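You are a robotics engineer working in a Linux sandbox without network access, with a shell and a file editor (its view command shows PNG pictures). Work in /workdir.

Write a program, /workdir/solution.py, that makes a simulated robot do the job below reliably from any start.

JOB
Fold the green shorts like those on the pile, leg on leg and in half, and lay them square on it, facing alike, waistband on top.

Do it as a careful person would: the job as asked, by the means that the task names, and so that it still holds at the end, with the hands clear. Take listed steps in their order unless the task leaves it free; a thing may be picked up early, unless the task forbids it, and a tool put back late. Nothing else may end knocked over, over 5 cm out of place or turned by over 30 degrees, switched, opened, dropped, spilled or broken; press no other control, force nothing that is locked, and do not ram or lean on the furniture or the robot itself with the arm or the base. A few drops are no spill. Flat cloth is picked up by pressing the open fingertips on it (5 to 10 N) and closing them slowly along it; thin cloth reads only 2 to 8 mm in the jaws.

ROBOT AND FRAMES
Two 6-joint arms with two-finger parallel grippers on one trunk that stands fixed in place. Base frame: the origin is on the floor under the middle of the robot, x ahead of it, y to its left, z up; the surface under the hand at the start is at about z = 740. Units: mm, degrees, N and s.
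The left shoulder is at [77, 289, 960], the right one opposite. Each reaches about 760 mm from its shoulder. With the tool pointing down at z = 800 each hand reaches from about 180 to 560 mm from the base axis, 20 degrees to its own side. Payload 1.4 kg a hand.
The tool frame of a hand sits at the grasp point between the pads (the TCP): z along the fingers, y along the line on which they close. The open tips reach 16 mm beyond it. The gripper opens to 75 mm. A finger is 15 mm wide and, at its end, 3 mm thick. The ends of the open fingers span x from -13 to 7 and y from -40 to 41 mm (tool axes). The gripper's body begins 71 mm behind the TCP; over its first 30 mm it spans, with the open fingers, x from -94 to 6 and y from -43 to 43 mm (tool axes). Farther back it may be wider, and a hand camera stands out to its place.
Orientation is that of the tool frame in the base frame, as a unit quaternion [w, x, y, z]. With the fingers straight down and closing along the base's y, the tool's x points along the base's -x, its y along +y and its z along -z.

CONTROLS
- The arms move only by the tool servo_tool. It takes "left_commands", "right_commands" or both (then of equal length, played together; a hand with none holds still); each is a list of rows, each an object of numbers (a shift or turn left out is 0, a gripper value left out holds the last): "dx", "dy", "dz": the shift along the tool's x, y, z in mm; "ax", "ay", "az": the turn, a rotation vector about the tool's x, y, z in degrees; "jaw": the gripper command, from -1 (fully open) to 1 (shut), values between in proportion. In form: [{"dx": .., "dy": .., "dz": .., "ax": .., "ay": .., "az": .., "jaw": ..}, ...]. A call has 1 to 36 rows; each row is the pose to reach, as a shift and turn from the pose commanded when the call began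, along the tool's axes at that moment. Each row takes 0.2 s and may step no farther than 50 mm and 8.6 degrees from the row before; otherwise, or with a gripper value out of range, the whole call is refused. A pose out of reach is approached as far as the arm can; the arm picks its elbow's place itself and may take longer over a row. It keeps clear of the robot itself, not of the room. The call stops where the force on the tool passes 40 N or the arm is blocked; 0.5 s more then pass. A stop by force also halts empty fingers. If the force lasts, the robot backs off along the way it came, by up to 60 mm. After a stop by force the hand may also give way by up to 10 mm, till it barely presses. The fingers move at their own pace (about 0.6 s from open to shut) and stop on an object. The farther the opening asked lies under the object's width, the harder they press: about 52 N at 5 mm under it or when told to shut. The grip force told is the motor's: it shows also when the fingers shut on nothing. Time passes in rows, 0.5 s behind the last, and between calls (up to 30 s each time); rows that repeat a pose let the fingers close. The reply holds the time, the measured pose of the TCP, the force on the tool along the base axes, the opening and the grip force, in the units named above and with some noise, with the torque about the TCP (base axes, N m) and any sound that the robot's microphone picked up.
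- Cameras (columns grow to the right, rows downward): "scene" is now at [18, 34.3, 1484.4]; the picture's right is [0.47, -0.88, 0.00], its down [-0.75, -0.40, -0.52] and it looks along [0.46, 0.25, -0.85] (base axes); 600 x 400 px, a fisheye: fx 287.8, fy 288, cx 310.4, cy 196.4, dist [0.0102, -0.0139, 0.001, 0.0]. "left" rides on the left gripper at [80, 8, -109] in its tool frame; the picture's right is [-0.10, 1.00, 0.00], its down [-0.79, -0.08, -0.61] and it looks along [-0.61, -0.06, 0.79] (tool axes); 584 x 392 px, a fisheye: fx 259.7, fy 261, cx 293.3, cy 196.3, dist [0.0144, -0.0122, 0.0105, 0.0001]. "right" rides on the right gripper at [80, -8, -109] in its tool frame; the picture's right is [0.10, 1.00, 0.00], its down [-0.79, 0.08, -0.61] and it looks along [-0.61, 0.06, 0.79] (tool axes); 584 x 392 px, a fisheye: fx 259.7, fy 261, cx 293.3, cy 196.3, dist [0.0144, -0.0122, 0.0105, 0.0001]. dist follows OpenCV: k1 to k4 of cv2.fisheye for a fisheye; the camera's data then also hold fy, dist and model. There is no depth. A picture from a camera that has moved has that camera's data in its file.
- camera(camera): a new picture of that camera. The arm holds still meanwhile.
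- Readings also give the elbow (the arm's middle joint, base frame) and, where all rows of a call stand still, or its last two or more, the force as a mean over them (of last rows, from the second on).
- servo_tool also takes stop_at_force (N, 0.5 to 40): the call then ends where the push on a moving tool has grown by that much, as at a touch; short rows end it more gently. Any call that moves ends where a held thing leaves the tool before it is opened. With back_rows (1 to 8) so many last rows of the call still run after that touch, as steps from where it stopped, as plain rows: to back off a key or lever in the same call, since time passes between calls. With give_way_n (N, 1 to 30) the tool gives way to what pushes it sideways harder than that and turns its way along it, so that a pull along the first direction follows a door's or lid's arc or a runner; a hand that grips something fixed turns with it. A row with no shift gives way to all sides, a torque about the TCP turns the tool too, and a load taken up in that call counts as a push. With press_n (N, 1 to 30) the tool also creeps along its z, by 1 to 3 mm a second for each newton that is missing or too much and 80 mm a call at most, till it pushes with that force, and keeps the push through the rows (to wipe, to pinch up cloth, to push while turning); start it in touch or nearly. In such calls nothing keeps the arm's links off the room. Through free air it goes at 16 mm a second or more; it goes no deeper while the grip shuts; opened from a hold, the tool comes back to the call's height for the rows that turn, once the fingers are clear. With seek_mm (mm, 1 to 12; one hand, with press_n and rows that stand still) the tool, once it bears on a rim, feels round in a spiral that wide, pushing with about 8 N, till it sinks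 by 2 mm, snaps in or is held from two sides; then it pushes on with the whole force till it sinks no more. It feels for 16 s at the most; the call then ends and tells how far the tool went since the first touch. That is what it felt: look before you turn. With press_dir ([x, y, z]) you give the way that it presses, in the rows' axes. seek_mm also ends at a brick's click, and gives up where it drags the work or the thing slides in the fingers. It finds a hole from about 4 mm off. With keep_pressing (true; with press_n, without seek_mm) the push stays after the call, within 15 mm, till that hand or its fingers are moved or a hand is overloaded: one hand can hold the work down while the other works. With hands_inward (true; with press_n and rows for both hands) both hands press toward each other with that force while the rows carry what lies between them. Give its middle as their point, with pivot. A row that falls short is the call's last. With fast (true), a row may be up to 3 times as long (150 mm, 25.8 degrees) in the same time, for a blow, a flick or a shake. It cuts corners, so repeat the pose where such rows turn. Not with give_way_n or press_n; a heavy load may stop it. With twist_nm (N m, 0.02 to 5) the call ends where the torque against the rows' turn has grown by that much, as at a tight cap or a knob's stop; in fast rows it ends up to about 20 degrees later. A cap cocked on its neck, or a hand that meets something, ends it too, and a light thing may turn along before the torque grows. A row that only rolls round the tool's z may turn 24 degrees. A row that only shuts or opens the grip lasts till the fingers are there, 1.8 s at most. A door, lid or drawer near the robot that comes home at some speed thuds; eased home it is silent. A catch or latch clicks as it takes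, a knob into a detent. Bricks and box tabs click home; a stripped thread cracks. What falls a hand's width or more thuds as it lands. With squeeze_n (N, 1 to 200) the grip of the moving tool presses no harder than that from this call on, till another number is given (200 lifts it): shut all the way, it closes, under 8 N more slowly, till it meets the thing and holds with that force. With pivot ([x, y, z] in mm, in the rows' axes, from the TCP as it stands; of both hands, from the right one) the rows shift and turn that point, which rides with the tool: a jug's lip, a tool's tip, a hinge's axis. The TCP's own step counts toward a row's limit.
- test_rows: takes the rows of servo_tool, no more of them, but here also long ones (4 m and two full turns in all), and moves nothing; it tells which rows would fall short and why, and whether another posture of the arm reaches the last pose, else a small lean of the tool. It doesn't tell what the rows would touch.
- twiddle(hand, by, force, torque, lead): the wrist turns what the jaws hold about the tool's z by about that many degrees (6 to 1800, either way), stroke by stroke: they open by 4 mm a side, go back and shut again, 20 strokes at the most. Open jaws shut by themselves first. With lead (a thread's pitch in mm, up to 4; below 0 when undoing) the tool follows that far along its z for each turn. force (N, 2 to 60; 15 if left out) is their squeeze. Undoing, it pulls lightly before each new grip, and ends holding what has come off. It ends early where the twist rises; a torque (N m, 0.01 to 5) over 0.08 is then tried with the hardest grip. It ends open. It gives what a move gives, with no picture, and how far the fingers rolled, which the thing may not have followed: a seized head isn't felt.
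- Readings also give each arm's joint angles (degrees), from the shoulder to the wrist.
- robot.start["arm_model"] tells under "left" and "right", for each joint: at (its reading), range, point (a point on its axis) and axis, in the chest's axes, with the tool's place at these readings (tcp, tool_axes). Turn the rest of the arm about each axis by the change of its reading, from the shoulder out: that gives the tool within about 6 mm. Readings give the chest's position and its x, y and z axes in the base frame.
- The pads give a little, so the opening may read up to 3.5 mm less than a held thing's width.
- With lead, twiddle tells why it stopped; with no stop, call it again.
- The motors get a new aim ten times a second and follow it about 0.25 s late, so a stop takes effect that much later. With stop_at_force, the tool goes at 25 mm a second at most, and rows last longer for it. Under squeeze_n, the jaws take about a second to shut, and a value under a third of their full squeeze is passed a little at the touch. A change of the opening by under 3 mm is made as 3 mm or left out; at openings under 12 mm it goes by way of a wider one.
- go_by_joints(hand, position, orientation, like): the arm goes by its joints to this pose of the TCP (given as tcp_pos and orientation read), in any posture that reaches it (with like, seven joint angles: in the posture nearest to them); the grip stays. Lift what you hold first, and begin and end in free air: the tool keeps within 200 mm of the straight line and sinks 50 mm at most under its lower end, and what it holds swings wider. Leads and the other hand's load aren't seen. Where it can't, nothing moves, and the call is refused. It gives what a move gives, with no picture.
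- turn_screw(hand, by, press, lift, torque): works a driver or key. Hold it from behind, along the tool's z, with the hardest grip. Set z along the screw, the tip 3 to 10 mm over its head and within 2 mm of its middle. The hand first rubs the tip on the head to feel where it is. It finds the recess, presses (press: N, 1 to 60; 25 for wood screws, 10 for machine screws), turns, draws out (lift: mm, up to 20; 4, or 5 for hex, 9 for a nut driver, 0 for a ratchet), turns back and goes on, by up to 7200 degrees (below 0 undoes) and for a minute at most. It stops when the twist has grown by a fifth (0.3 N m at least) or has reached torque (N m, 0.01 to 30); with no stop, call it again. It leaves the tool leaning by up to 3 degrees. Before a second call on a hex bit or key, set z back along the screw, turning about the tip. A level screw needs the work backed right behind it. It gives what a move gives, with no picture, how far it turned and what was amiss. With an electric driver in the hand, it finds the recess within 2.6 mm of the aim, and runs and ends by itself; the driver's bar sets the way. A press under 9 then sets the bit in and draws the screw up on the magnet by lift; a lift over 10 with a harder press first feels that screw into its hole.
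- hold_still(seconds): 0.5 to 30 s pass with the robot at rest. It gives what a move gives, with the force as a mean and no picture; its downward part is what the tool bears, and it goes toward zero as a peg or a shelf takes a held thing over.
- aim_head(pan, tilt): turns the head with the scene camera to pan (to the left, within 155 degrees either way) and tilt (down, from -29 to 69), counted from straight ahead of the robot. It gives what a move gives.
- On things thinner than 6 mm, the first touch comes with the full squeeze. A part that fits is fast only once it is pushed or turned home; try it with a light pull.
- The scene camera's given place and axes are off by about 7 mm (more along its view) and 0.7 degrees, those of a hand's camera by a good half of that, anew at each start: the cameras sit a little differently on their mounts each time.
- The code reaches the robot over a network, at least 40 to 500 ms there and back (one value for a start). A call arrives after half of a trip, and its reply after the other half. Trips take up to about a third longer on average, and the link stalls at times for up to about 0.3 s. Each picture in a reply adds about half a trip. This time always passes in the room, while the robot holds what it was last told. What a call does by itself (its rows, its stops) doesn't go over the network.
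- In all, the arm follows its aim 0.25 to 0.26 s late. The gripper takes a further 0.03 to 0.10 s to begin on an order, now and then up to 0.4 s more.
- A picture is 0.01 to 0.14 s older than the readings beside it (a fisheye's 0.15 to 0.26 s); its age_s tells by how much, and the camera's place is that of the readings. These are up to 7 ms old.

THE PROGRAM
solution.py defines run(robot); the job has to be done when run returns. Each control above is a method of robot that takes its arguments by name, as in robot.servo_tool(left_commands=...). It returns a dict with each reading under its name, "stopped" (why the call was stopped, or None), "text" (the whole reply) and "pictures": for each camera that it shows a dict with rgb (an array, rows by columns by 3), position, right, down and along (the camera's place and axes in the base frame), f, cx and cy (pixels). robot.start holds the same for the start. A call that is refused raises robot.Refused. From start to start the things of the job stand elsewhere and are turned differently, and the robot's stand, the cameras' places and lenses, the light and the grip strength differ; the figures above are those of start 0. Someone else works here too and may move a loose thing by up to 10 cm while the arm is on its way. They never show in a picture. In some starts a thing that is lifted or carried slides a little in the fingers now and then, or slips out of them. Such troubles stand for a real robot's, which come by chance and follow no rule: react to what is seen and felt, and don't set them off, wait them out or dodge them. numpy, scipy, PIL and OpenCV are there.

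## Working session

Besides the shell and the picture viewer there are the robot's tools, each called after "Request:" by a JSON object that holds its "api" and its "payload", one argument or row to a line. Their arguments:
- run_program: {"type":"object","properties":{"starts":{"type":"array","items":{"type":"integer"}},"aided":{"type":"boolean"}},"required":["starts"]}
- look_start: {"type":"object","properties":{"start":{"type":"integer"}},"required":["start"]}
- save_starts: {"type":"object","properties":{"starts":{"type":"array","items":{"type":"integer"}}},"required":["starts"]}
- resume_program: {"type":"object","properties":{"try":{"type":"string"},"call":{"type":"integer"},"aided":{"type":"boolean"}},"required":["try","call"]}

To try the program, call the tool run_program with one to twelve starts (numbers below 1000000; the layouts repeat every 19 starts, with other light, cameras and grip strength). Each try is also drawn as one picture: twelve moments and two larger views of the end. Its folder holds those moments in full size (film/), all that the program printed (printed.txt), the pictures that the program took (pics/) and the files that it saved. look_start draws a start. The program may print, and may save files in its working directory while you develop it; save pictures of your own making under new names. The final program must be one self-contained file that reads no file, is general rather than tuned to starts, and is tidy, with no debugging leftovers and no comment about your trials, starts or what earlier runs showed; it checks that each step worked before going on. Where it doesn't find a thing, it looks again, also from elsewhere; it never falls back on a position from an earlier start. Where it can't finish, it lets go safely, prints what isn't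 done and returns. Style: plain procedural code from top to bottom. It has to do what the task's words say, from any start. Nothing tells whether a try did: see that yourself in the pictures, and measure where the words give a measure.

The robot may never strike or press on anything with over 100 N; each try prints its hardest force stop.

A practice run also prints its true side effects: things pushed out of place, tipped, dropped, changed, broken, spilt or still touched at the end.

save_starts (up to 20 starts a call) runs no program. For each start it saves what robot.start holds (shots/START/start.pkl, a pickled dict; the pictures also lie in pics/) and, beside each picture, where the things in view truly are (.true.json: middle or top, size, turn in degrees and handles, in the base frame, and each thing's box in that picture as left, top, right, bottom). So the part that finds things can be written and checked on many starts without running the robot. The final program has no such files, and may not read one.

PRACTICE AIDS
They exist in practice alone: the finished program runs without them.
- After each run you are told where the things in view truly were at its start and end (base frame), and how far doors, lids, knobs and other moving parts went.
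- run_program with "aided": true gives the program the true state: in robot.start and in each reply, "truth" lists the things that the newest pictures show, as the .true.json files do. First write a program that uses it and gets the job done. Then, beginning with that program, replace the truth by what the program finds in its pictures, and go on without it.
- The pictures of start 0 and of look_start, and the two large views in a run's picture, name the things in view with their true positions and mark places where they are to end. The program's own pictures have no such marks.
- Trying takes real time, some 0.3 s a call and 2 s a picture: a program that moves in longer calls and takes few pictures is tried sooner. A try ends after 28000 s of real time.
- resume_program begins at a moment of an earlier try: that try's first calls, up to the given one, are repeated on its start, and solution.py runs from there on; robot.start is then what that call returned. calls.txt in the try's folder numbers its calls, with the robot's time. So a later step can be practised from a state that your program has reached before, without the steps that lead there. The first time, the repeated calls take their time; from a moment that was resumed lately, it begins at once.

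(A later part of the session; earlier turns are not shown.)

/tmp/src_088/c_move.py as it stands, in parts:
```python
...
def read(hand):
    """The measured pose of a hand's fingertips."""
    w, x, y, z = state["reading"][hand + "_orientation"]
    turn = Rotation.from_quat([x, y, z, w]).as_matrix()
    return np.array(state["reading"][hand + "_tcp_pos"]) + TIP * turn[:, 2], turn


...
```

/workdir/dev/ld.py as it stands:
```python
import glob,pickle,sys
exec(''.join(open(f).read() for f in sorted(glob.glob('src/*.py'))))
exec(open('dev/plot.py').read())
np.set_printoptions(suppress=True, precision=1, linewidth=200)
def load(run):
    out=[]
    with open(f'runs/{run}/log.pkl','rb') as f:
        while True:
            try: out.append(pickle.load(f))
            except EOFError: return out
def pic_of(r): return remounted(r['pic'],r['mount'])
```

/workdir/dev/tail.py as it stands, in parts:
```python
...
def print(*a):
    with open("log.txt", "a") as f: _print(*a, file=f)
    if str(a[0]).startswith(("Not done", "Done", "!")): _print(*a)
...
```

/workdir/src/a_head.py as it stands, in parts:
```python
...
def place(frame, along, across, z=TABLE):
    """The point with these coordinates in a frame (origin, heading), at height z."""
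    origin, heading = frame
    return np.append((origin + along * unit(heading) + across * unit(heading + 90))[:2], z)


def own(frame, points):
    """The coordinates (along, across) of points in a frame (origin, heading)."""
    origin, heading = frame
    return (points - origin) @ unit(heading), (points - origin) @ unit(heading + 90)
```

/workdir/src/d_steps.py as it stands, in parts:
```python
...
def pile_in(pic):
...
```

```bash
cd /workdir && cat src/b_see.py src/c_move.py
```

```text
# ---------------------------------------------------------------- pictures

def project(pic, points):
    d = np.asarray(points, float) - pic["position"]
    x, y = d @ pic["right"], d @ pic["down"]
    r = np.hypot(x, y) + 1e-9
    t = np.arctan2(r, d @ pic["along"])
    t = t * np.polyval([*pic["dist"][::-1], 1], t ** 2)
    return np.stack([pic["cx"] + pic["f"] * t * x / r, pic["cy"] + pic["fy"] * t * y / r], -1)


def rays(pic, pixels):
    a, b = (pixels[..., 0] - pic["cx"]) / pic["f"], (pixels[..., 1] - pic["cy"]) / pic["fy"]
    t = bent = np.hypot(a, b) + 1e-9
    for _ in range(6):
        t = bent / np.polyval([*pic["dist"][::-1], 1], t ** 2)
    local = np.stack([a * np.sin(t) / bent, b * np.sin(t) / bent, np.cos(t)], -1)
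    return local @ np.array([pic["right"], pic["down"], pic["along"]])


def on_plane(pic, pixels, z):
    d = rays(pic, pixels)
    return pic["position"] + d * ((z - pic["position"][2]) / np.minimum(d[..., 2], -1e-3))[..., None]


def remounted(pic, error):
    """The picture with its camera shifted by error[:3] and turned by error[3:], in the camera's axes."""
    axes = np.array([pic["right"], pic["down"], pic["along"]]).T
    right, down, along = (axes @ Rotation.from_rotvec(error[3:], degrees=True).as_matrix()).T
    return dict(pic, position=pic["position"] + axes @ error[:3], right=right, down=down, along=along)


def sample(image, pixels):
    return map_coordinates(np.asarray(image, np.float32), [pixels[..., 1], pixels[..., 0]], order=1, mode="nearest")


def steepest(image, lines):
    """On each line of pixels: where the image rises most, and by how much."""
    rise = gaussian_filter1d(sample(image, lines), 3, axis=1, order=1, mode="nearest")
    return lines[np.arange(len(lines)), rise.argmax(1)], 10 * rise.max(1)


def tints(pic):
    """Greenness, warmth and lightness of each pixel, against the picture's own white."""
    rgb = cv2.GaussianBlur(pic["rgb"].astype(np.float32), (0, 0), 0.8) + 4
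    pale = np.where(rgb.max(2) < 250, rgb.min(2), 0)
    r, g, b = np.log(rgb / np.median(rgb[pale >= np.percentile(pale, 92)], axis=0)).transpose(2, 0, 1)
    return (g - r) + 0.63 * (g - b), (g - b) - 0.63 * (g - r), np.exp((r + g + b) / 3)


def blobs(mask, share):
    """The connected parts of a mask that have at least this share of the largest one's area."""
    mask = cv2.morphologyEx(mask.astype(np.uint8), cv2.MORPH_OPEN, np.ones((3, 3), np.uint8))
    _, labels, stats, _ = cv2.connectedComponentsWithStats(mask)
    areas = np.append(0, stats[1:, cv2.CC_STAT_AREA])
    return (areas >= max(share * areas.max(), 60))[labels]


def green_mask(pic):
    green, _, light = tints(pic)
    mask = (green > 0.16) & (light > 0.2)
    if mask.any():
        mask &= light > 0.5 * np.median(light[mask])
    return blobs(mask, 0.1)


def rim(mask, image, least):
    """The pixels, to a fraction, where the masked thing ends with a rise of the image."""
    contours = cv2.findContours(mask.astype(np.uint8), cv2.RETR_LIST, cv2.CHAIN_APPROX_NONE)[0]
    if not contours:
        return np.zeros((0, 2))
    at = np.vstack(contours)[:, 0]
    outward = -np.stack(np.gradient(cv2.GaussianBlur(mask.astype(np.float32), (0, 0), 1.5))[::-1], -1)[at[:, 1], at[:, 0]]
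    outward /= np.linalg.norm(outward, axis=1, keepdims=True) + 1e-9
    pixels, rise = steepest(image, at[:, None] + outward[:, None] * np.arange(-2.5, 4, 0.25)[:, None])
    return pixels[rise > least * np.percentile(rise, 75)]


def green_rim(pic):
    rgb = pic["rgb"].astype(np.float32)
    return rim(green_mask(pic), rgb[..., 0] + rgb[..., 2], 0.25)


def head_error(pic):
    """How the head camera sits on its mount, from the edges of the robot's base plate."""
    front, back, side, top = PLATE.values()
    edges = [((front, y), (1, 0)) for y in np.linspace(-390, 390, 40)]
    for s in (-1, 1):
        edges += [((back, s * y), (-1, 0)) for y in np.linspace(250, 390, 10)]
        edges += [((x, s * side), (0, s)) for x in (*np.linspace(-60, 10, 8), 122, 128, 134, 140)]
    points, normals = np.array([(*p, top) for p, _ in edges]), np.array([(*n, 0) for _, n in edges])
    error = np.zeros(6)
    for span in (24, 6):
        lines = project(remounted(pic, error), points[:, None] + normals[:, None] * np.arange(-span, span, 0.4)[:, None])
        pixels, _ = steepest(pic["rgb"].mean(2), lines)
        error = least_squares(lambda e: np.append(((on_plane(remounted(pic, e), pixels, top) - points) * normals).sum(1) / 1.5,
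                                                  e / [4, 4, 8, 0.45, 0.45, 0.45]), error, loss="soft_l1").x
    return error


def outer_line(values):
    """Where the outermost dense row of these coordinates lies, and how many of them it holds."""
    grid = np.percentile(values, 98) + np.arange(-16, 3, 0.5)
    weight = np.exp(-0.5 * ((values - grid[:, None]) / 2.5) ** 2).sum(1)
    return grid[weight.argmax()], weight.max()


def corner_of(points, guess, span):
    """The frame at the square corner of an outline whose edges face about this heading and to the left of it."""
    fits = [(outer_line(points @ unit(h)), outer_line(points @ unit(h + 90)), h) for h in guess + np.arange(-span, span, 0.5)]
    (far, _), (left, _), heading = max(fits, key=lambda f: f[0][1] + f[1][1])
    return far * unit(heading) + left * unit(heading + 90), heading


def waist_corner(points, frame):
    """A corner's frame, turned halfway to the run of the waistband and set on the outline's outer edges, or None."""
    along, across = own(frame, points)
    waist, crease = (along > -35) & (across < -25) & (across > -170), (across > -35) & (along > -235)
    if min(waist.sum(), crease.sum()) < 8:
        return None
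    frame = frame[0], frame[1] - np.degrees(np.arctan(theilslopes(along[waist], across[waist])[0])) / 2
    along, across = own(frame, points)
    return place(frame, np.median(along[waist]), np.percentile(across[crease], 80), 0), frame[1]


def pile_mask(pic):
    """The pile's top piece: warm-coloured, and lying on the table to the right."""
    green, warm, light = tints(pic)
    x, y, _ = on_plane(pic, np.stack(np.meshgrid(*map(np.arange, green.shape[::-1])), -1), TABLE + 2 * PIECE).transpose(2, 0, 1)
    near = (x > 130) & (x < 720) & (y < -150) & (y > -1000)
    ground = np.median(warm[near & (abs(green) < 0.1) & (warm < 0.2) & (light > 0.5)])
    mask = blobs((warm > ground + 0.13) & (abs(green) < 0.13) & (light > 0.35), 0)
    count, labels = cv2.connectedComponents(mask.astype(np.uint8))
    return blobs((np.bincount(labels[near], minlength=count) > 0.95 * np.bincount(labels.ravel()))[labels] & mask, 0.1)


def pile_outline(pic):
    rgb = pic["rgb"].astype(np.float32)
    return on_plane(pic, rim(pile_mask(pic), rgb[..., 2] - rgb[..., 0], 0.25), TABLE + PIECE + 2)


def draped_outline(pic, pile):
    """The outline of the folded shorts, which lie on the table, on the pile or across its edge."""
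    pixels = rim(green_mask(pic), -tints(pic)[0], 0.2)
    points = on_plane(pic, pixels, TABLE + 10)
    for share in np.linspace(0, 1, 17):
        higher = on_plane(pic, pixels, TABLE + 10 + 2 * PIECE * share)
        along, across = own(pile["frame"], higher)
        beside = np.hypot((abs(along) - pile["length"] / 2).clip(0), (abs(across) - pile["width"] / 2).clip(0))
        points[beside <= 60 * (1 - share)] = higher[beside <= 60 * (1 - share)]
    return points


def box_of(points, guess, span):
    """The frame at the middle of a folded garment's outline, with its length and width."""
    def straightness(heading):
        return sum(outer_line(points @ unit(heading + side))[1] for side in (0, 90, 180))
    heading = max(guess + np.arange(-span, span, 0.5), key=straightness)
    far, left, near = (outer_line(points @ unit(heading + side))[0] for side in (0, 90, 180))
    right = np.percentile(points @ unit(heading - 90), 99)
    return ((far - near) / 2 * unit(heading) + (left - right) / 2 * unit(heading + 90), heading), far + near, left + right


def leg_gap(points, frame, along):
    """The middle and width of the gap between the legs at this level; no width where none is seen."""
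    a, c = own(frame, points)
    c = np.sort(c[(abs(a - along) < 15) & (abs(c) < 70)])
    if len(c) < 6:
        return 0., 0.
    split = (c[1] + c[-2]) / 2
    left, right = np.median(c[c >= split]), np.median(c[c <= split])
    return (left + right) / 2, left - right


def open_shorts(pic):
    """Shorts that lie open: their frame at the middle of the waist, length, width, and the gap between the legs."""
    points = on_plane(pic, green_rim(pic), TABLE + 6)
    if len(points) < 150:
        return None
    heading = 0.
    for _ in range(2):
        left, right = (points[np.argmax(points @ unit(heading + side))] for side in (40, -40))
        heading = heading_of(left - right) - 90
    frame = (left + right) / 2, heading
    along, across = own(frame, points)
    length = -np.percentile(along[abs(across) < 130], 5)
    middle, gap = leg_gap(points, frame, HEM_GRIP - length)
    if not (350 < length < 650 and 280 < np.linalg.norm(left - right) < 520 and abs(heading) < 35):
        return None
    return {"frame": frame, "length": length, "width": np.ptp(across), "gap": gap,
            "hem": place(frame, HEM_GRIP - length, middle), "waist": place(frame, -WAIST_GRIP, 0)}


def slit_near(pic, frame):
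    """From a frame's origin to the point between the legs where the hems are pinched: along, across, and the gap there."""
    points = on_plane(pic, green_rim(pic), frame[0][2])
    along, across = own(frame, points)
    hems = along[(abs(abs(across) - 70) < 28) & (abs(along + HEM_GRIP) < 45)]
    if len(hems) < 10:
        return None
    return np.median(hems) + HEM_GRIP, *leg_gap(points, frame, -8)


def hem_edges(pic, frame):
    """How far ahead of a frame's origin the left and the right hem lie; nan for one that isn't seen."""
    along, across = own(frame, on_plane(pic, rim(green_mask(pic), -tints(pic)[0], 0.2), TABLE + 6))
    hems = [along[(abs(across - side) < 28) & (abs(along + 90) < 110)] for side in (70, -70)]
    return np.array([np.percentile(hem, 10) if len(hem) > 5 else np.nan for hem in hems])


def seam_offset(pic, frame, stretch, span):
    """How far to the left of a frame's origin a thin dark seam runs, over this stretch along it, or None."""
    along, across = np.meshgrid(np.arange(*stretch), np.arange(-span, span, 0.5), indexing="ij")
    grey = np.log(cv2.GaussianBlur(pic["rgb"].mean(2), (0, 0), 0.7) + 4)
    best = (0., None)
    for slant in np.arange(-0.3, 0.31, 0.02):
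        points = frame[0] + along[..., None] * unit(frame[1]) + (across + slant * along)[..., None] * unit(frame[1] + 90)
        profile = sample(grey, project(pic, points)).mean(0)
        depth = np.minimum(profile[:-14], profile[14:]) - profile[7:-7]
        best = max(best, (depth.max(), across[0, 7 + depth.argmax()]), key=lambda b: b[0])
    return best[1] if best[0] > 0.02 else None


def centre_seam(pic, frame):
    """How far to the left of a frame's origin the centre seam meets the waistband, or None."""
    band = seam_offset(pic, (frame[0], frame[1] - 90), (-60, 60), 60)
    return None if band is None else seam_offset(pic, (frame[0] + band * unit(frame[1]), frame[1]), (-24, -5), 35)


def hand_error(pic, pose):
    """How a hand's camera sits on its mount, from where it sees the tips of the open fingers."""
    tip, turn = pose
    light = tints(pic)[2]
    seen, expected = [], []
    for side in (-39.7, 39.7):
        x, y = np.meshgrid(np.arange(28, -25, -0.5), side + np.arange(-15, 15, 0.25), indexing="ij")
        pixels = project(pic, tip + np.stack([x, y, 0 * x], -1) @ turn.T)
        shade = sample(light, pixels)
        dark = shade < (np.percentile(shade, 3) + np.percentile(shade[:15], 20)) / 2
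        row = min(np.argmax(dark.sum(1) >= 8) + 2, len(dark) - 1)
        if row < 5 or not 6 <= dark[row].sum() <= 40:
            return None
        seen.append(pixels[row][dark[row]].mean(0))
        expected.append(tip + turn @ [4.3, side, 0])
    fit = least_squares(lambda e: np.append((project(remounted(pic, e), expected) - seen) / 0.8, e / [3, 3, 5, 0.3, 0.3, 0.3]), np.zeros(6))
    return fit.x if fit.cost < 12 else None


def tip_error(pic, tip, outline):
    """How far the fingertips truly lie from their reading: fits the hand's view of the cloth to the head's outline of it."""
    sights = rays(pic, green_rim(pic))
    sights = sights[sights[:, 2] < -0.4][::3]
    if len(sights) < 40:
        return None
    joined = np.linalg.norm(np.diff(outline, axis=0), axis=1) < 10
    edge = cKDTree(np.linspace(outline[:-1][joined], outline[1:][joined], 6, endpoint=False).reshape(-1, 3))

    def distances(error):
        turn = Rotation.from_rotvec(error[3:], degrees=True).as_matrix()
        eye, d = tip + error[:3] + turn @ (pic["position"] - tip), sights @ turn.T
        return edge.query(eye + d * ((outline[0, 2] - eye[2]) / d[:, 2])[:, None])[0] * sights[:, 2] ** 2

    error = np.zeros(6)
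    for scale in (10, 4, 1.5):
        error = least_squares(lambda e: np.append(np.sqrt(np.log1p((distances(e) / scale) ** 2)) * 0.5, e / [10, 10, 5, 3, 3, 3]),
                              error, x_scale=[3, 3, 3, 1, 1, 1], max_nfev=25).x
    return error if np.median(distances(error)) < 2.5 else None

# ---------------------------------------------------------------- arms

def tool(yaw, lean=0., side=0.):
    """Fingers down and closing across the heading yaw, tipped toward it by lean and to its left by side."""
    angles = np.stack(np.broadcast_arrays(yaw, -np.asarray(lean), side), -1)
    return Rotation.from_euler("ZYX", angles, degrees=True).as_matrix() @ DOWN


def arm(hand, tips, turns):
    """For each pose of the fingertips: joint angles (nan out of reach), points on the joints' axes, and the axes."""
    x, z = turns[..., 0], turns[..., 2]
    wrist = tips - (166.3 + TIP) * z - 44 * x
    azimuth = np.arctan2(*(wrist - FOOT[hand]).T[1::-1])
    out = np.stack([np.cos(azimuth), np.sin(azimuth), 0 * azimuth], 1)
    hinge = np.cross(UP, out)
    pitch = np.arctan2((z * out).sum(1), -z[:, 2])
    link = np.sin(pitch)[:, None] * out - np.cos(pitch)[:, None] * UP
    shoulder, knuckle = FOOT[hand] + 20 * out, wrist - 74 * link
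    far, high = ((knuckle - shoulder) * out).sum(1), (knuckle - shoulder)[:, 2]
    span, upper, fore = np.hypot(far, high), 264., 252.24
    with np.errstate(invalid="ignore"):
        q2 = np.pi / 2 - np.arctan2(high, far) - np.arccos((upper ** 2 + span ** 2 - fore ** 2) / (2 * upper * span))
        q3 = np.radians(193.76) - np.arccos((upper ** 2 + fore ** 2 - span ** 2) / (2 * upper * fore))
    elbow = shoulder + upper * (np.sin(q2)[:, None] * out + np.cos(q2)[:, None] * UP)
    swivel = np.cross(hinge, link)
    angles = [azimuth * (-1 if hand == "left" else 1), q2, q3, np.pi - pitch - q2 - q3,
              np.pi / 2 + np.arcsin(np.clip((z * hinge).sum(1), -1, 1)),
              -np.arctan2((x * np.cross(z, swivel)).sum(1), (x * swivel).sum(1))]
    return (np.degrees(np.stack(angles, 1)), np.stack([FOOT[hand] + 0 * out, shoulder, elbow, knuckle, wrist, wrist], 1),
            np.stack([UP + 0 * out, hinge, hinge, hinge, swivel, z], 1))


def reach(hand, tip, yaw, lean=0., side=0., free=(25, 60, 30)):
    """The pose (fingertips, orientation) in reach and clear of the plate and table that is nearest to the one asked."""
    grid = np.stack(np.meshgrid(*[np.linspace(-f, f, 2 * int(f / 2.5) + 1) for f in free]), -1).reshape(-1, 3)
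    turns = tool(*(grid + [yaw, lean, side]).T)
    tip = np.asarray(tip, float)
    angles = arm(hand, tip, turns)[0]
    fault = np.nan_to_num(np.maximum(JOINT_RANGE[:, 0] - angles, angles - JOINT_RANGE[:, 1]), nan=300).clip(0).sum(1)
    for part, room in (((80, 0, -125), 50), ((-44, 0, -116), 70), ((-44, 0, -186), 60)):
        x, y, z = (tip + turns @ np.array(part, float)).T
        outside = np.stack([x - PLATE["front"] + 4, abs(y) - PLATE["side"] - 14, abs(z - PLATE["top"] + 38) - 33], 1)
        fault += (room - np.linalg.norm(outside.clip(0), axis=1)).clip(0) + (TABLE + 38 - z).clip(0)
    return tip, turns[np.argmin(10 * fault + ((grid / np.maximum(free, 1)) ** 2).sum(1))]


def reachable(hand, pose):
    """The pose, tipped where the arm could not take it."""
    angles = arm(hand, pose[0], pose[1][None])[0][0]
    if (abs(angles - JOINT_RANGE.mean(1)) < np.ptp(JOINT_RANGE, axis=1) / 2 + 5).all():
        return pose
    return reach(hand, pose[0], *Rotation.from_matrix(pose[1] @ DOWN).as_euler("ZYX", degrees=True) * [1, -1, 1])


def raised(pose, height):
    return pose[0] + height * UP, pose[1]


def pushing(hand, pose, force):
    """The command with which the soft arm pushes down with this force when it rests at the pose."""
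    tip, turn = pose
    _, (points,), (axes,) = arm(hand, tip, turn[None])
    give = np.nan_to_num((axes * np.cross(tip - points, -force * UP)).sum(1)) / JOINT_STIFFNESS
    return tip + give @ np.nan_to_num(np.cross(axes, tip - points)), Rotation.from_rotvec(give @ axes).as_matrix() @ turn


def read(hand):
    """The measured pose of a hand's fingertips."""
    w, x, y, z = state["reading"][hand + "_orientation"]
    turn = Rotation.from_quat([x, y, z, w]).as_matrix()
    return np.array(state["reading"][hand + "_tcp_pos"]) + TIP * turn[:, 2], turn


def holds(hand):
    return 1.5 < state["reading"][hand + "_width"] < 25


def send(rows, **options):
    """Plays each hand's rows. Returns whether they all ran; if not, the hands go on from where they stand."""
    reply = state["reading"] = state["robot"].servo_tool(**{hand + "_commands": rows[hand] for hand in rows}, **options)
    if reply["stopped"] or "out of reach" in reply["text"]:
        state["aim"].update({hand: read(hand) for hand in rows})
        state["adrift"] |= set() if reply["stopped"] else set(rows)
        return False
    return True


def move(ways, step=30., jaw=None, skips=8, **options):
    """Takes the hands together through their lists of poses, past a few out of reach. Returns whether they got to the end."""
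    ways = {hand: [state["aim"][hand], *[reachable(hand, pose) for pose in way]] for hand, way in ways.items()}
    poses = {hand: [] for hand in ways}
    for legs in zip(*[zip(way, way[1:]) for way in ways.values()]):
        turns = [Rotation.from_matrix(a[1].T @ b[1]).as_rotvec() for a, b in legs]
        count = int(max(1, *[np.ceil(np.linalg.norm(b[0] - a[0]) / step) for a, b in legs],
                        *[np.ceil(np.degrees(np.linalg.norm(turn)) / 8) for turn in turns]))
        for hand, (a, b), turn in zip(ways, legs, turns):
            poses[hand] += [(a[0] + f * (b[0] - a[0]), a[1] @ Rotation.from_rotvec(f * turn).as_matrix())
                            for f in np.arange(1, count + 1) / count]
    while any(poses.values()):
        commands = {}
        for hand in ways:
            tip0, turn0 = state["aim"][hand]
            rows = commands[hand] = []
            for tip, turn in poses[hand][:36]:
                shift = turn0.T @ (tip - TIP * turn[:, 2] - tip0 + TIP * turn0[:, 2])
                twist = Rotation.from_matrix(turn0.T @ turn).as_rotvec(degrees=True)
                rows.append(dict(zip(("dx", "dy", "dz", "ax", "ay", "az"), map(float, [*shift, *twist]))))
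                if jaw is not None:
                    rows[-1]["jaw"] = float(1 - 2 * jaw / 75)
        if not send(commands, **options):
            row = re.search(r"row (\d+)[^\n]*(short by|left the tool)", state["reading"]["text"])
            rest = {hand: poses[hand][int(row[1]):] if row else [] for hand in ways}
            return skips > 0 and any(rest.values()) and move(rest, step, jaw, skips - 1, **options)
        for hand in ways:
            state["aim"][hand], poses[hand] = poses[hand][:36][-1], poses[hand][36:]
    return True


def set_jaws(hands, opening):
    move({hand: [state["aim"][hand]] for hand in hands}, jaw=opening, squeeze_n=45)


def swing(poses, jaw=None):
    """Takes empty hands to these poses, each on an arc round its arm's foot."""
    ways = {}
    for hand, pose in poses.items():
        ends = []
        for tip, turn in (state["aim"][hand], pose):
            azimuth = heading_of(tip - FOOT[hand])
            ends.append((np.array([azimuth, np.linalg.norm((tip - FOOT[hand])[:2]), tip[2]]), tool(azimuth).T @ turn))
        (start, first), (end, last) = ends
        twist = Rotation.from_matrix(first.T @ last).as_rotvec()
        count = int(abs(end[0] - start[0]) / 12) + 1
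        ways[hand] = [(place((FOOT[hand], azimuth), radius, 0, z), tool(azimuth) @ first @ Rotation.from_rotvec(f * twist).as_matrix())
                      for f in np.linspace(0, 1, count + 1)[1:] for azimuth, radius, z in [start + f * (end - start)]]
    count = max(map(len, ways.values()))
    if not move({hand: way + way[-1:] * (count - len(way)) for hand, way in ways.items()}, step=48, jaw=jaw):
        raise Failed("an arm was held up on its way")


def park(*hands):
    """Swings the hands, opened, out of the head camera's view. An arm that has fallen short is set there anew."""
    low = [hand for hand in hands if state["aim"][hand][0][2] < TABLE + 45]
    move({hand: [raised(state["aim"][hand], 70)] for hand in low})
    poses = {hand: (np.array([90., s * 590, 1000.]), tool(s * 75.)) for hand, s in zip(HANDS, (1, -1)) if hand in hands}
    swing(poses, jaw=75)
    for hand in state["adrift"] & set(hands):
        tip, turn = poses[hand]
        state["reading"] = state["robot"].go_by_joints(
            hand=hand, position=(tip - TIP * turn[:, 2]).tolist(), orientation=np.roll(Rotation.from_matrix(turn).as_quat(), 1).tolist(),
            like=list(state["reading"][hand + "_joint angles"]))
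        state["adrift"].remove(hand)


def look(camera):
    return remounted(state["robot"].camera(camera=camera)["pictures"][camera], state["mount"][camera])


def calibrate(hand):
    """Finds how the camera of an open hand sits, unless that is known."""
    if not state["mount"][hand].any():
        error = hand_error(look(hand), read(hand))
        state["mount"][hand] = np.zeros(6) if error is None else error


def press(poses, opening, force=9):
    """Presses open fingertips on the cloth and rolls each hand till both tips bear. Returns the levelled poses."""
    poses = dict(poses)
    move({hand: [(tip + 30 * UP + 12 * unit(heading_of(tip - FOOT[hand]) + 90), turn), (tip + 25 * UP, turn)]
          for hand, (tip, turn) in poses.items()}, step=45, jaw=opening)
    stride, last = dict.fromkeys(poses, 3.), dict.fromkeys(poses, 0.)
    for _ in range(5):
        move({hand: [pushing(hand, pose, force)] for hand, pose in poses.items()}, step=15)
        level = True
        for hand, (tip, turn) in poses.items():
            moment = read(hand)[1][:, 0] @ state["reading"][hand + "_moment"]
            share = np.clip(moment / (max(state["reading"][hand + "_force"][2], 4) * opening / 2000), -1, 1)
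            if abs(share) > 0.5 and stride[hand] > 1:
                stride[hand] /= 2 if share * last[hand] < 0 else 1
                poses[hand] = tip, turn @ Rotation.from_euler("x", share * stride[hand], degrees=True).as_matrix()
                level, last[hand] = False, share
        if level:
            break
    return poses


def lift_off(poses):
    move({hand: [pose, raised(pose, 35)] for hand, pose in poses.items()}, step=45)


def shut(poses):
    """Shuts pressed fingertips slowly and takes the pressure off the table."""
    rows = [{"jaw": float(1 - 2 * width / 75)} for width in np.arange(state["reading"][[*poses][0] + "_width"] - 5, 16, -5)]
    if rows and not send(dict.fromkeys(poses, rows), squeeze_n=45):
        move({hand: [pushing(hand, pose, 9)] for hand, pose in poses.items()}, step=15)
    set_jaws(poses, 0)
    move({hand: [pose] for hand, pose in poses.items()}, jaw=0, squeeze_n=200)


def reopen(poses, opening):
    """Undoes a pinch: presses down again and opens the fingertips along the cloth."""
    move({hand: [pushing(hand, pose, 9)] for hand, pose in poses.items()}, step=15)
    set_jaws(poses, opening)


def pinch(poses, opening, miss_of, within):
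    """Pinches up the cloth at the poses; miss_of(hand) tells by how much pressed fingertips miss their spot."""
    for attempt in range(6):
        poses = press(poses, opening)
        misses = {hand: miss_of(hand) for hand in poses}
        if attempt >= 3 or max(map(np.linalg.norm, misses.values())) < within:
            shut(poses)
            if all(map(holds, poses)):
                return True
            reopen(poses, opening)
        lift_off(poses)
        poses = {hand: (tip + misses[hand], turn) for hand, (tip, turn) in poses.items()}
    return False


def let_go(sweeps):
    """Opens the hands, which lie on a fold, and draws each out of it along its sweep and up."""
    set_jaws(sweeps, 36)
    aims = {hand: state["aim"][hand] for hand in sweeps}
    move({hand: [(tip + sweeps[hand], turn), (tip + sweeps[hand] + 90 * UP, turn)] for hand, (tip, turn) in aims.items()})


def draw(hand, spot, shift, yaw, opening):
    """Presses the fingertips lightly on the cloth and draws it along the table."""
    start, end = (reach(hand, point, yaw, free=(40, 45, 0)) for point in (spot, spot + shift))
    swing({hand: raised(start, 60)}, jaw=opening)
    move({hand: [raised(start, 20), pushing(hand, start, 5), pushing(hand, end, 5)]}, step=18)
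    lift_off({hand: (read(hand)[0], end[1])})


def pat(hand, spots, yaw):
    """Presses the folds flat at these spots with the fingertips a little apart; leaves out those beyond reach."""
    poses = [reach(hand, spot, yaw, free=(40, 50, 0)) for spot in spots if np.linalg.norm((spot - FOOT[hand])[:2]) < LEFT_REACH]
    if poses:
        swing({hand: raised(poses[0], 70)}, jaw=16)
        move({hand: [way for pose in poses
                     for way in (raised(pose, 45), raised(pose, 15), pose, *[pushing(hand, pose, 13)] * 2, raised(pose, 45))]})
```

```bash
cd /workdir && cat dev/d6.py; echo ------; cat dev/fin.py; echo ------; cat dev/y4.py; echo -----; cat dev/tail.py; ls runs | tail -20
```

```text
# end game in the pile frame: truth and what is seen
exec(open('dev/ld.py').read())
for f in sorted(sum([glob.glob(f'runs/{p}*/log.pkl') for p in sys.argv[1].split(',')],[])):
    d=f[5:-8]; A=load(d); L=[r for r in A if r['cam']=='scene' and r['stage'] in ('lay_on_pile','flatten_bundle','check_result')]
    if not L: continue
    T={t['name']:t for q in A for t in q['truth'] or []}
    b=max([t for k,t in T.items() if k.startswith('folded')],key=lambda t:t['centre'][2]); fr=(np.array(b['centre'],float),b['yaw']+90)
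    pile=dict(frame=(place(fr,2,5),fr[1]),length=270,width=300)
    print(d,round(fr[1]))
    g=lambda p:'(%4.0f,%4.0f)'%own(fr,p)
    for r in L[-int(sys.argv[2]):]:
        t=[t for t in r['truth'] or [] if t['name']=='green shorts'][0]; Q=np.array([*t['own_corners'],t['neck'],*t['corners']],float)
        tw=heading_of(Q[4]-Q[2])-90
        B=bundle_in(pic_of(r),pile,tw+3)
        if not B: continue
        state['reading']=r['reading']; tip=read('right')[0]; a,c=own(fr,Q); sa,sc=own(fr,B['outline'])
        print('  ',r['stage'][:5],'tip',g(tip) if holds('right') else ' '*11,'neck',g(Q[4]),f'z{Q[4,2]-740:3.0f} seen',g(B['frame'][0]),f"h {tw-fr[1]:5.1f} seen {B['frame'][1]-fr[1]:5.1f} mid",g(np.array(t['centre'],float)),f'true a {a.min():4.0f}..{a.max():3.0f} c {c.min():4.0f}..{c.max():3.0f} seen a {sa.min():4.0f}..{sa.max():3.0f} c {sc.min():4.0f}..{sc.max():3.0f}')
------
# fin.py RUNPREFIX ncols : last head picture round the pile, with the pile's true outline
exec(open('dev/ld.py').read())
ims=[]; n=int(sys.argv[2])
for pre in sys.argv[1].split(','):
  for d in sorted(glob.glob(f'runs/{pre}*')):
    L=[r for r in load(d[5:]) if r['cam']=='scene']
    r=L[-1]; T={t['name']:t for q in L for t in q['truth'] or []}
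    tops=[t for k,t in T.items() if k.startswith('folded')]
    if tops:
        b=max(tops,key=lambda t:t['centre'][2]); fr=(np.array(b['centre'],float),b['yaw']+90)
    else:
        fr=pile_in(pic_of(L[1]))['frame']
    c=fr[0]
    im,px=canvas(pic_of(r),782,c[0]-220,c[0]+220,c[1]-230,c[1]+230,460/(1900//n))
    im=np.clip(im*(215/np.percentile(im,90)),0,255).astype(np.uint8)
    rect(im,px,fr,-139,139,-158.5,158.5,(255,0,255))
    if 'green shorts' in T:
        t=T['green shorts']
        for q,col in zip([*t['own_corners'],t['neck'],*t['corners'][:2]],[(255,0,0),(0,0,255),(0,0,255),(255,0,0),(0,255,255),(255,255,255),(255,255,255)]): cv2.circle(im,px(q),3,col,1,cv2.LINE_AA)
        Q=np.array(own(fr,np.array([*t['own_corners'],t['neck'],*t['corners']],float))).T
        f=lambda q:' '.join(f'({a:.0f},{c:.0f})' for a,c in q)
        a,c=own(fr,on_plane(pic_of(r),rim(green_mask(pic_of(r)),-tints(pic_of(r))[0],0.2),780))
        print(d[5:],'mid',f([own(fr,np.array(t['centre'],float))]),'hems',f(Q[:2]),'waist',f(Q[2:5]),'fold',f(Q[5:7]),f'L {np.ptp(Q[:,0]):.0f} W {np.ptp(Q[:,1]):.0f} seen a {a.min():.0f}..{a.max():.0f} c {c.min():.0f}..{c.max():.0f} top',t['top_z'])
    cv2.putText(im,d[5:],(4,14),0,0.5,(0,0,255),1); ims.append(im)
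sheet(ims,n)
------
import os
_START = int(re.search(r"start(\d+)", os.getcwd()).group(1))
#VARIANTS#
globals().update(VARIANTS.get(_START, {}))
_get_ready = get_ready
def get_ready():
    print("V", VARIANTS.get(_START, {}))
    _get_ready()
_check_result = check_result
def check_result(pile):
    try:
        _check_result(pile)
    finally:
        h = pile["frame"][1]
        swing({"right": reach("right", place(pile["frame"], 40, 215, 850), h - 90, 35)})
        look("right")
        park("right")
_move = move
def move(ways, *a, **k):
    if globals().get("SNAP") and state.get("stage") == "lay_leg_on_leg" and len(ways) == 2 and len(ways["left"]) in (3, 6) and "jaw" not in k:
        for i in range(len(ways["left"])):
            ok = _move({h: w[i:i + 1] for h, w in ways.items()}, *a, **k)
            look("scene")
        return ok
    return _move(ways, *a, **k)
-----

# ---- development logging
import pickle as _pk, time as _tm
np.set_printoptions(suppress=True, precision=1, linewidth=200)
_LOG = []
_print = print
def print(*a):
    with open("log.txt", "a") as f: _print(*a, file=f)
    if str(a[0]).startswith(("Not done", "Done", "!")): _print(*a)
_MARKS = {}
_CALLS = [0]

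class _Spy:
    def __init__(self, robot):
        self._r = robot; self.start = robot.start; self.Refused = robot.Refused; self.truth = {}
    def __getattr__(self, name):
        def call(**k):
            t = _tm.time()
            if _CALLS[0] not in _MARKS:
                _MARKS[_CALLS[0]] = (state.get("stage"), _pk.dumps(([], {k: v for k, v in state.items() if k not in ("robot", "reading")})))
                _pk.dump(_MARKS, open("marks.pkl", "wb"))
            try:
                r = getattr(self._r, name)(**k)
            except self._r.Refused as e:
                print("   REFUSED", name, e); raise
            _CALLS[0] += 1
            if name == "camera":
                cam = k["camera"]
                _LOG.append(dict(n=_CALLS[0], stage=state.get("stage"), cam=cam, pic=r["pictures"][cam], truth=r.get("truth"), mount=state["mount"][cam].copy(),
                                 reading={a: b for a, b in state["reading"].items() if a not in ("pictures", "text", "truth", "arm_model")}))
                msg = ""
                for x in r.get("truth") or []:
                    d = {a: np.array(b).round().astype(int).tolist() for a, b in x.items() if a in ("own_corners", "neck", "top_z", "centre", "yaw")}
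                    if self.truth.get(x["name"]) != d: msg += f"\n        TRUTH {x['name']} {d}"
                    self.truth[x["name"]] = d
                print(f"{_CALLS[0]:4d} look#{len(_LOG)-1} {cam}{msg}")
                with open("log.pkl", "ab") as f: _pk.dump(_LOG[-1], f)
            elif name != "aim_head":
                hs = [h for h in HANDS if h + "_commands" in k or k.get("hand") == h]
                old, state["reading"] = state["reading"], r
                out = []
                for h in hs:
                    p, R = read(h)
                    e = Rotation.from_matrix(R @ DOWN).as_euler("ZYX", degrees=True) * [1, -1, 1]
                    out.append(f"{h[0].upper()} {p.round().astype(int)} {e.round().astype(int)} F={np.round(r[h+'_force']).astype(int)} M={R[:,0] @ r[h+'_moment']:.2f} w={r[h+'_width']} g={r[h+'_grip_force']:.0f}")
                state["reading"] = old
                odd = [l for l in r["text"].split("\n") if l and not l.startswith(("left_", "right_", "clock", "chest", "head", "left joints allow", "right joints allow"))]
                print(f"{_CALLS[0]:4d} {name[:5]} t={r['clock']} [{_tm.time()-t:.0f}s]", " | ".join(out), r["stopped"] or "", ("TEXT " + " ".join(odd)[:300]) if odd else "")
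            return r
        return call

def _short(v):
    if isinstance(v, dict): return {k: _short(x) for k, x in v.items() if k not in ("outline", "rgb")}
    if isinstance(v, (tuple, list)): return [_short(x) for x in v]
    if isinstance(v, np.ndarray) and v.size > 9: return "."
    if isinstance(v, (np.ndarray, float, np.floating)): return np.round(v, 1).tolist()
    return v

def _trace(name, stage=False):
    f = globals()[name]
    def g(*a, **k):
        if stage:
            state["stage"] = name
            _MARKS[_CALLS[0]] = (name, _pk.dumps(([x for x in a if not callable(x)], {k: v for k, v in state.items() if k not in ("robot", "reading")})))
            _pk.dump(_MARKS, open("marks.pkl", "wb"))
            print("=====", name, "after call", _CALLS[0])
        r = f(*a, **k)
        if name == "tow_plan": print("      plan from", _short(a), "dist", round(r[1]), "end", _short(r[0][-1]))
        elif not stage: print("     ", name, _short(r))
        return r
    globals()[name] = g

for _n in STAGES: _trace(_n, True)
for _n in TRACED: _trace(_n)
_run = run

def run(robot):
    spy = _Spy(robot)
    if RESUME is None:
        return _run(spy)
    _CALLS[0] = RESUME[0]
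    args, saved = _pk.loads(RESUME[1])
    state.update({"adrift": set(), **saved}, robot=spy, reading=robot.start)
    if "left_tcp_pos" not in robot.start:
        state["reading"] = spy.hold_still(seconds=0.5)
    try:
        resumed(*args)
    except (Failed, robot.Refused) as trouble:
        print("Not done:", trouble)


def snap(*cams):
    for c in cams: look(c)
083_start51
084_start1
084_start10
084_start6
084_start9
085_start10
085_start3
085_start6
085_start9
086_start10
086_start13
086_start3
086_start9
087_start10
088_start114
088_start118
088_start119
088_start121
088_start122
088_start125
```

```bash
cd /workdir && python3 - <<'E'
s=open('dev/d6.py').read()
s=s.replace("pile=dict(frame=(place(fr,2,5),fr[1]),length=270,width=300)","pile=pile_in(pic_of([r for r in A if r['cam']=='scene' and r['stage']=='flatten_crease'][-1])); print('   pile seen (%.0f,%.0f) %.1f L %.0f W %.0f'%(*own(fr,pile['frame'][0]),pile['frame'][1]-fr[1],pile['length'],pile['width']))")
s=s.replace("print('  ',r['stage'][:5]","print('  ','p(%.0f,%.0f,%.1f)'%(*own(fr,pile['frame'][0]),pile['frame'][1]-fr[1]),r['stage'][:5]")
open('dev/d6.py','w').write(s)
E
python3 dev/d6.py 088,086 7
```

```text
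   pile seen (1,4) 0.0 L 272 W 302
086_start10 25
   p(1,4,0.0) lay_o tip (  94, 181) neck ( 280, 434) z  4 seen ( 274, 453) h  13.3 seen  13.1 mid ( 150, 282) true a   23..319 c   97..440 seen a   26..322 c   92..441
   p(1,4,0.0) lay_o tip (  30, 110) neck ( 251, 346) z  5 seen ( 245, 364) h   7.3 seen   7.1 mid ( 106, 209) true a  -15..273 c   44..350 seen a  -13..275 c   16..358
   p(1,4,0.0) lay_o tip ( -17,  62) neck ( 222, 286) z  6 seen ( 218, 303) h   2.8 seen   1.9 mid (  68, 160) true a  -45..230 c   -5..289 seen a  -54..231 c  -36..303
   p(1,4,0.0) lay_o tip (-107, -86) neck ( 146, 141) z 35 seen ( 146, 157) h   1.7 seen   2.0 mid ( -10,  18) true a -115..152 c -150..150 seen a -129..155 c -180..156
   p(1,4,0.0) lay_o tip (-110, -90) neck ( 144, 137) z 36 seen ( 143, 153) h   1.7 seen   1.9 mid ( -12,  14) true a -117..150 c -155..146 seen a -130..153 c -195..154
   p(1,4,0.0) flatt tip             neck ( 144, 136) z 35 seen ( 143, 153) h   1.7 seen   1.9 mid ( -13,  14) true a -137..149 c -156..146 seen a -136..151 c -146..154
   p(1,4,0.0) check tip             neck ( 143, 136) z 34 seen ( 141, 163) h   2.2 seen   2.7 mid ( -13,  14) true a -140..150 c -154..149 seen a -138..154 c -145..162
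   pile seen (1,4) 0.0 L 271 W 304
086_start13 -22
   p(1,4,0.0) lay_o tip ( 160, 106) neck ( 122, 442) z  4 seen ( 107, 444) h  54.3 seen  55.8 mid ( 134, 236) true a  -37..312 c   72..442 seen a  -31..298 c   73..438
   p(1,4,0.0) lay_o tip (  88,  46) neck ( 198, 361) z  4 seen ( 183, 366) h  28.2 seen  29.8 mid ( 121, 174) true a  -38..285 c    7..361 seen a  -35..291 c   -5..357
   p(1,4,0.0) lay_o tip (  24,  22) neck ( 226, 296) z  4 seen ( 211, 304) h  10.5 seen  12.3 mid (  98, 140) true a  -37..259 c  -25..296 seen a  -39..263 c   -9..298
   p(1,4,0.0) lay_o tip (-112, -87) neck ( 143, 166) z 38 seen ( 139, 174) h   2.3 seen   3.2 mid (  -8,  29) true a -119..151 c -139..166 seen a -133..177 c -131..170
   p(1,4,0.0) lay_o tip (-122,-101) neck ( 134, 153) z 38 seen ( 125, 164) h   2.3 seen   3.7 mid ( -18,  17) true a -130..142 c -153..153 seen a -141..162 c -143..163
   p(1,4,0.0) flatt tip             neck ( 134, 153) z 38 seen ( 125, 164) h   2.2 seen   3.8 mid ( -18,  16) true a -137..142 c -153..153 seen a -143..162 c -143..164
   p(1,4,0.0) check tip             neck ( 134, 154) z 37 seen ( 125, 164) h   2.2 seen   3.2 mid ( -19,  17) true a -139..141 c -152..154 seen a -149..162 c -142..163
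   pile seen (3,4) 1.0 L 272 W 301
086_start3 13
   p(3,4,1.0) lay_o tip (  99, 142) neck ( 264, 413) z 13 seen ( 256, 427) h  14.7 seen  17.4 mid ( 149, 251) true a    7..309 c   82..417 seen a   12..323 c   73..416
   p(3,4,1.0) lay_o tip (  21, 100) neck ( 247, 331) z 13 seen ( 241, 346) h   3.5 seen   5.2 mid ( 101, 198) true a  -20..257 c   26..337 seen a  -19..271 c   12..342
   p(3,4,1.0) lay_o tip ( -25,  54) neck ( 211, 278) z 13 seen ( 205, 292) h   1.2 seen   1.8 mid (  62, 152) true a  -56..215 c  -19..283 seen a  -54..225 c  -45..291
   p(3,4,1.0) lay_o tip (-102, -88) neck ( 143, 157) z 45 seen ( 142, 173) h   2.0 seen   3.5 mid (  -6,  26) true a -127..149 c -141..165 seen a -132..161 c -142..174
   p(3,4,1.0) lay_o tip (-107, -95) neck ( 140, 151) z 45 seen ( 138, 169) h   1.6 seen   3.4 mid ( -10,  21) true a -130..146 c -148..159 seen a -134..156 c -140..166
   p(3,4,1.0) flatt tip             neck ( 136, 141) z 45 seen ( 131, 159) h   1.0 seen   2.7 mid ( -16,  12) true a -136..140 c -157..149 seen a -139..145 c -160..157
   p(3,4,1.0) check tip             neck ( 135, 142) z 42 seen ( 130, 163) h  -0.3 seen   3.3 mid ( -16,  13) true a -138..139 c -156..150 seen a -142..143 c -164..163
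   pile seen (2,6) 0.5 L 272 W 300
086_start9 26
   p(2,6,0.5) lay_o tip (  31, 135) neck ( 262, 396) z  4 seen ( 257, 412) h   8.9 seen   9.6 mid ( 120, 243) true a   -1..289 c   68..396 seen a    1..292 c   46..406
   p(2,6,0.5) lay_o tip ( -30,  67) neck ( 218, 323) z  4 seen ( 214, 340) h   7.2 seen   6.9 mid (  71, 179) true a  -49..240 c    9..323 seen a  -47..241 c  -31..336
   p(2,6,0.5) lay_o tip ( -64,  16) neck ( 188, 273) z  4 seen ( 185, 289) h   6.4 seen   5.9 mid (  39, 131) true a  -77..208 c  -45..273 seen a  -84..208 c  -92..286
   p(2,6,0.5) lay_o tip (-140,-107) neck ( 124, 156) z 36 seen ( 126, 172) h   6.6 seen   5.6 mid ( -25,  10) true a -144..145 c -170..156 seen a -148..144 c -233..168
   p(2,6,0.5) lay_o tip (-144,-108) neck ( 122, 153) z 36 seen ( 124, 170) h   6.2 seen   5.5 mid ( -27,   8) true a -145..142 c -172..153 seen a -149..142 c -232..167
   p(2,6,0.5) flatt tip             neck ( 121, 145) z 36 seen ( 122, 162) h   5.1 seen   4.6 mid ( -33,   1) true a -153..137 c -166..145 seen a -163..136 c -209..160
   p(2,6,0.5) check tip             neck ( 121, 145) z 35 seen ( 126, 163) h   4.1 seen   2.5 mid ( -34,   3) true a -155..134 c -166..145 seen a -164..135 c -203..164
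   pile seen (1,4) 0.0 L 272 W 301
088_start114 12
   p(1,4,0.0) lay_o tip (  71, 110) neck ( 238, 392) z  1 seen ( 228, 413) h  20.3 seen  19.9 mid ( 125, 230) true a  -21..292 c   60..402 seen a  -16..297 c   59..403
   p(1,4,0.0) lay_o tip (  -5,  60) neck ( 226, 305) z  1 seen ( 219, 327) h   7.6 seen   6.5 mid (  81, 173) true a  -43..247 c    5..315 seen a  -42..251 c   -4..325
   p(1,4,0.0) lay_o tip ( -49,  13) neck ( 193, 249) z  1 seen ( 188, 267) h   4.2 seen   2.3 mid (  42, 126) true a  -71..205 c  -46..258 seen a  -81..205 c  -55..270
   p(1,4,0.0) lay_o tip (-112, -99) neck ( 133, 164) z 33 seen ( 130, 181) h   6.9 seen   6.1 mid ( -14,  31) true a -136..153 c -136..173 seen a -137..159 c -134..175
   p(1,4,0.0) lay_o tip (-123,-106) neck ( 130, 152) z 34 seen ( 127, 168) h   4.9 seen   3.6 mid ( -21,  23) true a -140..144 c -145..160 seen a -141..150 c -138..164
   p(1,4,0.0) flatt tip             neck ( 124, 143) z 34 seen ( 120, 161) h   5.0 seen   4.5 mid ( -28,  14) true a -148..138 c -153..152 seen a -151..142 c -145..160
   p(1,4,0.0) check tip             neck ( 121, 146) z 34 seen ( 116, 170) h   5.5 seen   5.1 mid ( -29,  15) true a -153..137 c -153..156 seen a -156..137 c -144..170
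   pile seen (2,6) 0.5 L 270 W 301
088_start118 5
   p(2,6,0.5) lay_o tip (  94,  95) neck ( 231, 392) z 16 seen ( 222, 403) h  22.7 seen  22.7 mid ( 136, 215) true a  -16..303 c   41..392 seen a  -13..305 c   34..393
   p(2,6,0.5) lay_o tip (   8,  63) neck ( 239, 312) z 19 seen ( 232, 325) h   3.6 seen   3.9 mid (  95, 175) true a  -34..251 c   -6..316 seen a  -32..255 c    9..323
   p(2,6,0.5) lay_o tip ( -44,  19) neck ( 208, 252) z 17 seen ( 200, 264) h  -1.9 seen  -1.7 mid (  54, 131) true a  -61..208 c  -49..257 seen a  -60..209 c  -37..268
   p(2,6,0.5) lay_o tip (-102,-108) neck ( 140, 163) z 51 seen ( 136, 180) h   4.6 seen   6.5 mid (  -4,  25) true a -133..155 c -145..170 seen a -134..163 c -135..174
   p(2,6,0.5) lay_o tip (-122,-116) neck ( 135, 143) z 51 seen ( 128, 161) h   1.3 seen   3.5 mid ( -16,  12) true a -140..141 c -162..148 seen a -138..143 c -150..159
   p(2,6,0.5) flatt tip             neck ( 135, 143) z 51 seen ( 128, 161) h   1.3 seen   3.2 mid ( -17,  13) true a -133..141 c -162..148 seen a -139..143 c -151..160
   p(2,6,0.5) check tip             neck ( 128, 148) z 48 seen ( 124, 168) h   2.1 seen   3.9 mid ( -19,  14) true a -138..140 c -162..155 seen a -145..140 c -150..164
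   pile seen (2,4) 0.5 L 272 W 302
088_start119 -13
   p(2,4,0.5) lay_o tip (  66,  56) neck ( 185, 369) z 16 seen ( 166, 389) h  25.5 seen  31.6 mid ( 102, 188) true a  -56..265 c   16..378 seen a  -48..278 c   15..377
   p(2,4,0.5) lay_o tip (  12,  33) neck ( 202, 310) z 17 seen ( 190, 332) h  12.1 seen  17.4 mid (  81, 156) true a  -58..244 c   -8..321 seen a  -54..250 c   -6..323
   p(2,4,0.5) lay_o tip ( -47,   9) neck ( 190, 247) z 14 seen ( 181, 267) h   1.6 seen   5.7 mid (  43, 119) true a  -73..202 c  -53..258 seen a  -82..207 c  -48..265
   p(2,4,0.5) lay_o tip (-119, -91) neck ( 124, 163) z 50 seen ( 121, 186) h   2.2 seen   5.8 mid ( -24,  31) true a -141..147 c -139..176 seen a -142..152 c -137..177
   p(2,4,0.5) lay_o tip (-126,-106) neck ( 114, 152) z 51 seen ( 106, 181) h   2.8 seen   8.9 mid ( -33,  18) true a -153..138 c -150..164 seen a -151..136 c -153..169
   p(2,4,0.5) flatt tip             neck ( 111, 149) z 51 seen ( 104, 177) h   2.8 seen   8.7 mid ( -35,  15) true a -157..135 c -153..160 seen a -154..135 c -159..168
   p(2,4,0.5) check tip             neck ( 100, 151) z 48 seen (  97, 177) h   2.5 seen   8.2 mid ( -43,  17) true a -168..127 c -152..163 seen a -168..126 c -157..170
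   pile seen (1,7) 0.0 L 269 W 298
088_start121 13
   p(1,7,0.0) lay_o tip (  89,  87) neck ( 230, 387) z 16 seen ( 217, 402) h  23.2 seen  25.1 mid ( 137, 206) true a  -19..303 c   25..393 seen a  -14..305 c   14..391
   p(1,7,0.0) lay_o tip (   1,  64) neck ( 241, 300) z 17 seen ( 232, 316) h   3.0 seen   4.1 mid (  93, 162) true a  -33..250 c  -25..307 seen a  -31..253 c  -15..315
   p(1,7,0.0) lay_o tip ( -57,  30) neck ( 202, 243) z 14 seen ( 192, 259) h  -2.4 seen  -2.1 mid (  43, 121) true a  -71..202 c  -67..251 seen a  -76..199 c  -53..263
   p(1,7,0.0) lay_o tip (-109, -91) neck ( 131, 167) z 48 seen ( 122, 189) h   5.0 seen   8.6 mid ( -13,  24) true a -143..150 c -158..174 seen a -140..152 c -142..179
   p(1,7,0.0) lay_o tip (-128,-100) neck ( 125, 147) z 51 seen ( 117, 171) h   2.5 seen   5.8 mid ( -25,  11) true a -149..137 c -173..155 seen a -147..135 c -160..165
   p(1,7,0.0) flatt tip             neck ( 125, 147) z 50 seen ( 117, 171) h   2.6 seen   5.8 mid ( -25,  11) true a -149..137 c -172..155 seen a -148..135 c -153..164
   p(1,7,0.0) check tip             neck ( 123, 151) z 44 seen ( 116, 175) h   2.8 seen   5.6 mid ( -27,  12) true a -155..137 c -169..160 seen a -152..135 c -152..172
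   pile seen (1,6) 0.5 L 270 W 298
088_start122 9
   p(1,6,0.5) lay_o tip ( 125,  91) neck ( 175, 427) z 13 seen ( 168, 427) h  37.7 seen  38.9 mid ( 135, 228) true a  -26..295 c   57..427 seen a  -24..296 c   24..420
   p(1,6,0.5) lay_o tip (  44,  55) neck ( 209, 358) z 17 seen ( 201, 361) h  17.8 seen  19.6 mid ( 106, 186) true a  -32..268 c   18..358 seen a  -36..272 c    8..353
   p(1,6,0.5) lay_o tip ( -18,  34) neck ( 211, 301) z 17 seen ( 203, 304) h   4.5 seen   5.8 mid (  73, 156) true a  -40..226 c  -15..301 seen a  -50..229 c  -12..301
   p(1,6,0.5) lay_o tip (-112,-102) neck ( 119, 188) z 41 seen ( 112, 196) h   7.2 seen   9.7 mid ( -14,  37) true a -137..147 c -130..188 seen a -142..147 c -124..185
   p(1,6,0.5) lay_o tip (-132,-116) neck ( 110, 165) z 53 seen ( 108, 172) h   5.0 seen   5.3 mid ( -29,  21) true a -147..131 c -148..165 seen a -151..128 c -138..167
   p(1,6,0.5) flatt tip             neck ( 109, 165) z 52 seen ( 108, 173) h   5.3 seen   5.4 mid ( -29,  21) true a -149..131 c -148..165 seen a -154..127 c -140..167
   p(1,6,0.5) check tip             neck ( 103, 169) z 43 seen ( 102, 179) h   6.1 seen   7.2 mid ( -31,  22) true a -159..129 c -148..169 seen a -159..126 c -136..174
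   pile seen (4,4) 0.5 L 271 W 301
088_start125 4
   p(4,4,0.5) lay_o tip ( 116, 125) neck ( 239, 440) z  5 seen ( 230, 450) h  25.5 seen  27.4 mid ( 153, 250) true a   -6..317 c   73..440 seen a    1..328 c   45..438
   p(4,4,0.5) lay_o tip (  26,  93) neck ( 241, 361) z  6 seen ( 233, 373) h   9.5 seen  10.7 mid ( 104, 205) true a  -29..270 c   23..361 seen a  -26..282 c   21..367
   p(4,4,0.5) lay_o tip ( -24,  44) neck ( 208, 303) z  6 seen ( 199, 314) h   5.5 seen   6.6 mid (  62, 156) true a  -65..225 c  -24..303 seen a  -61..234 c  -31..311
   p(4,4,0.5) lay_o tip (-109, -93) neck ( 134, 185) z 32 seen ( 129, 194) h   6.2 seen   8.5 mid ( -10,  35) true a -137..154 c -143..185 seen a -136..173 c -134..186
   p(4,4,0.5) lay_o tip (-139,-116) neck ( 118, 150) z 41 seen ( 114, 161) h   3.4 seen   4.4 mid ( -35,   6) true a -155..129 c -172..150 seen a -151..134 c -183..160
   p(4,4,0.5) flatt tip             neck ( 118, 150) z 41 seen ( 114, 160) h   3.0 seen   4.0 mid ( -35,   6) true a -162..128 c -170..150 seen a -155..133 c -180..160
   p(4,4,0.5) check tip             neck ( 116, 151) z 39 seen ( 112, 168) h   2.0 seen   4.0 mid ( -37,   9) true a -163..124 c -169..151 seen a -159..134 c -183..166
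```

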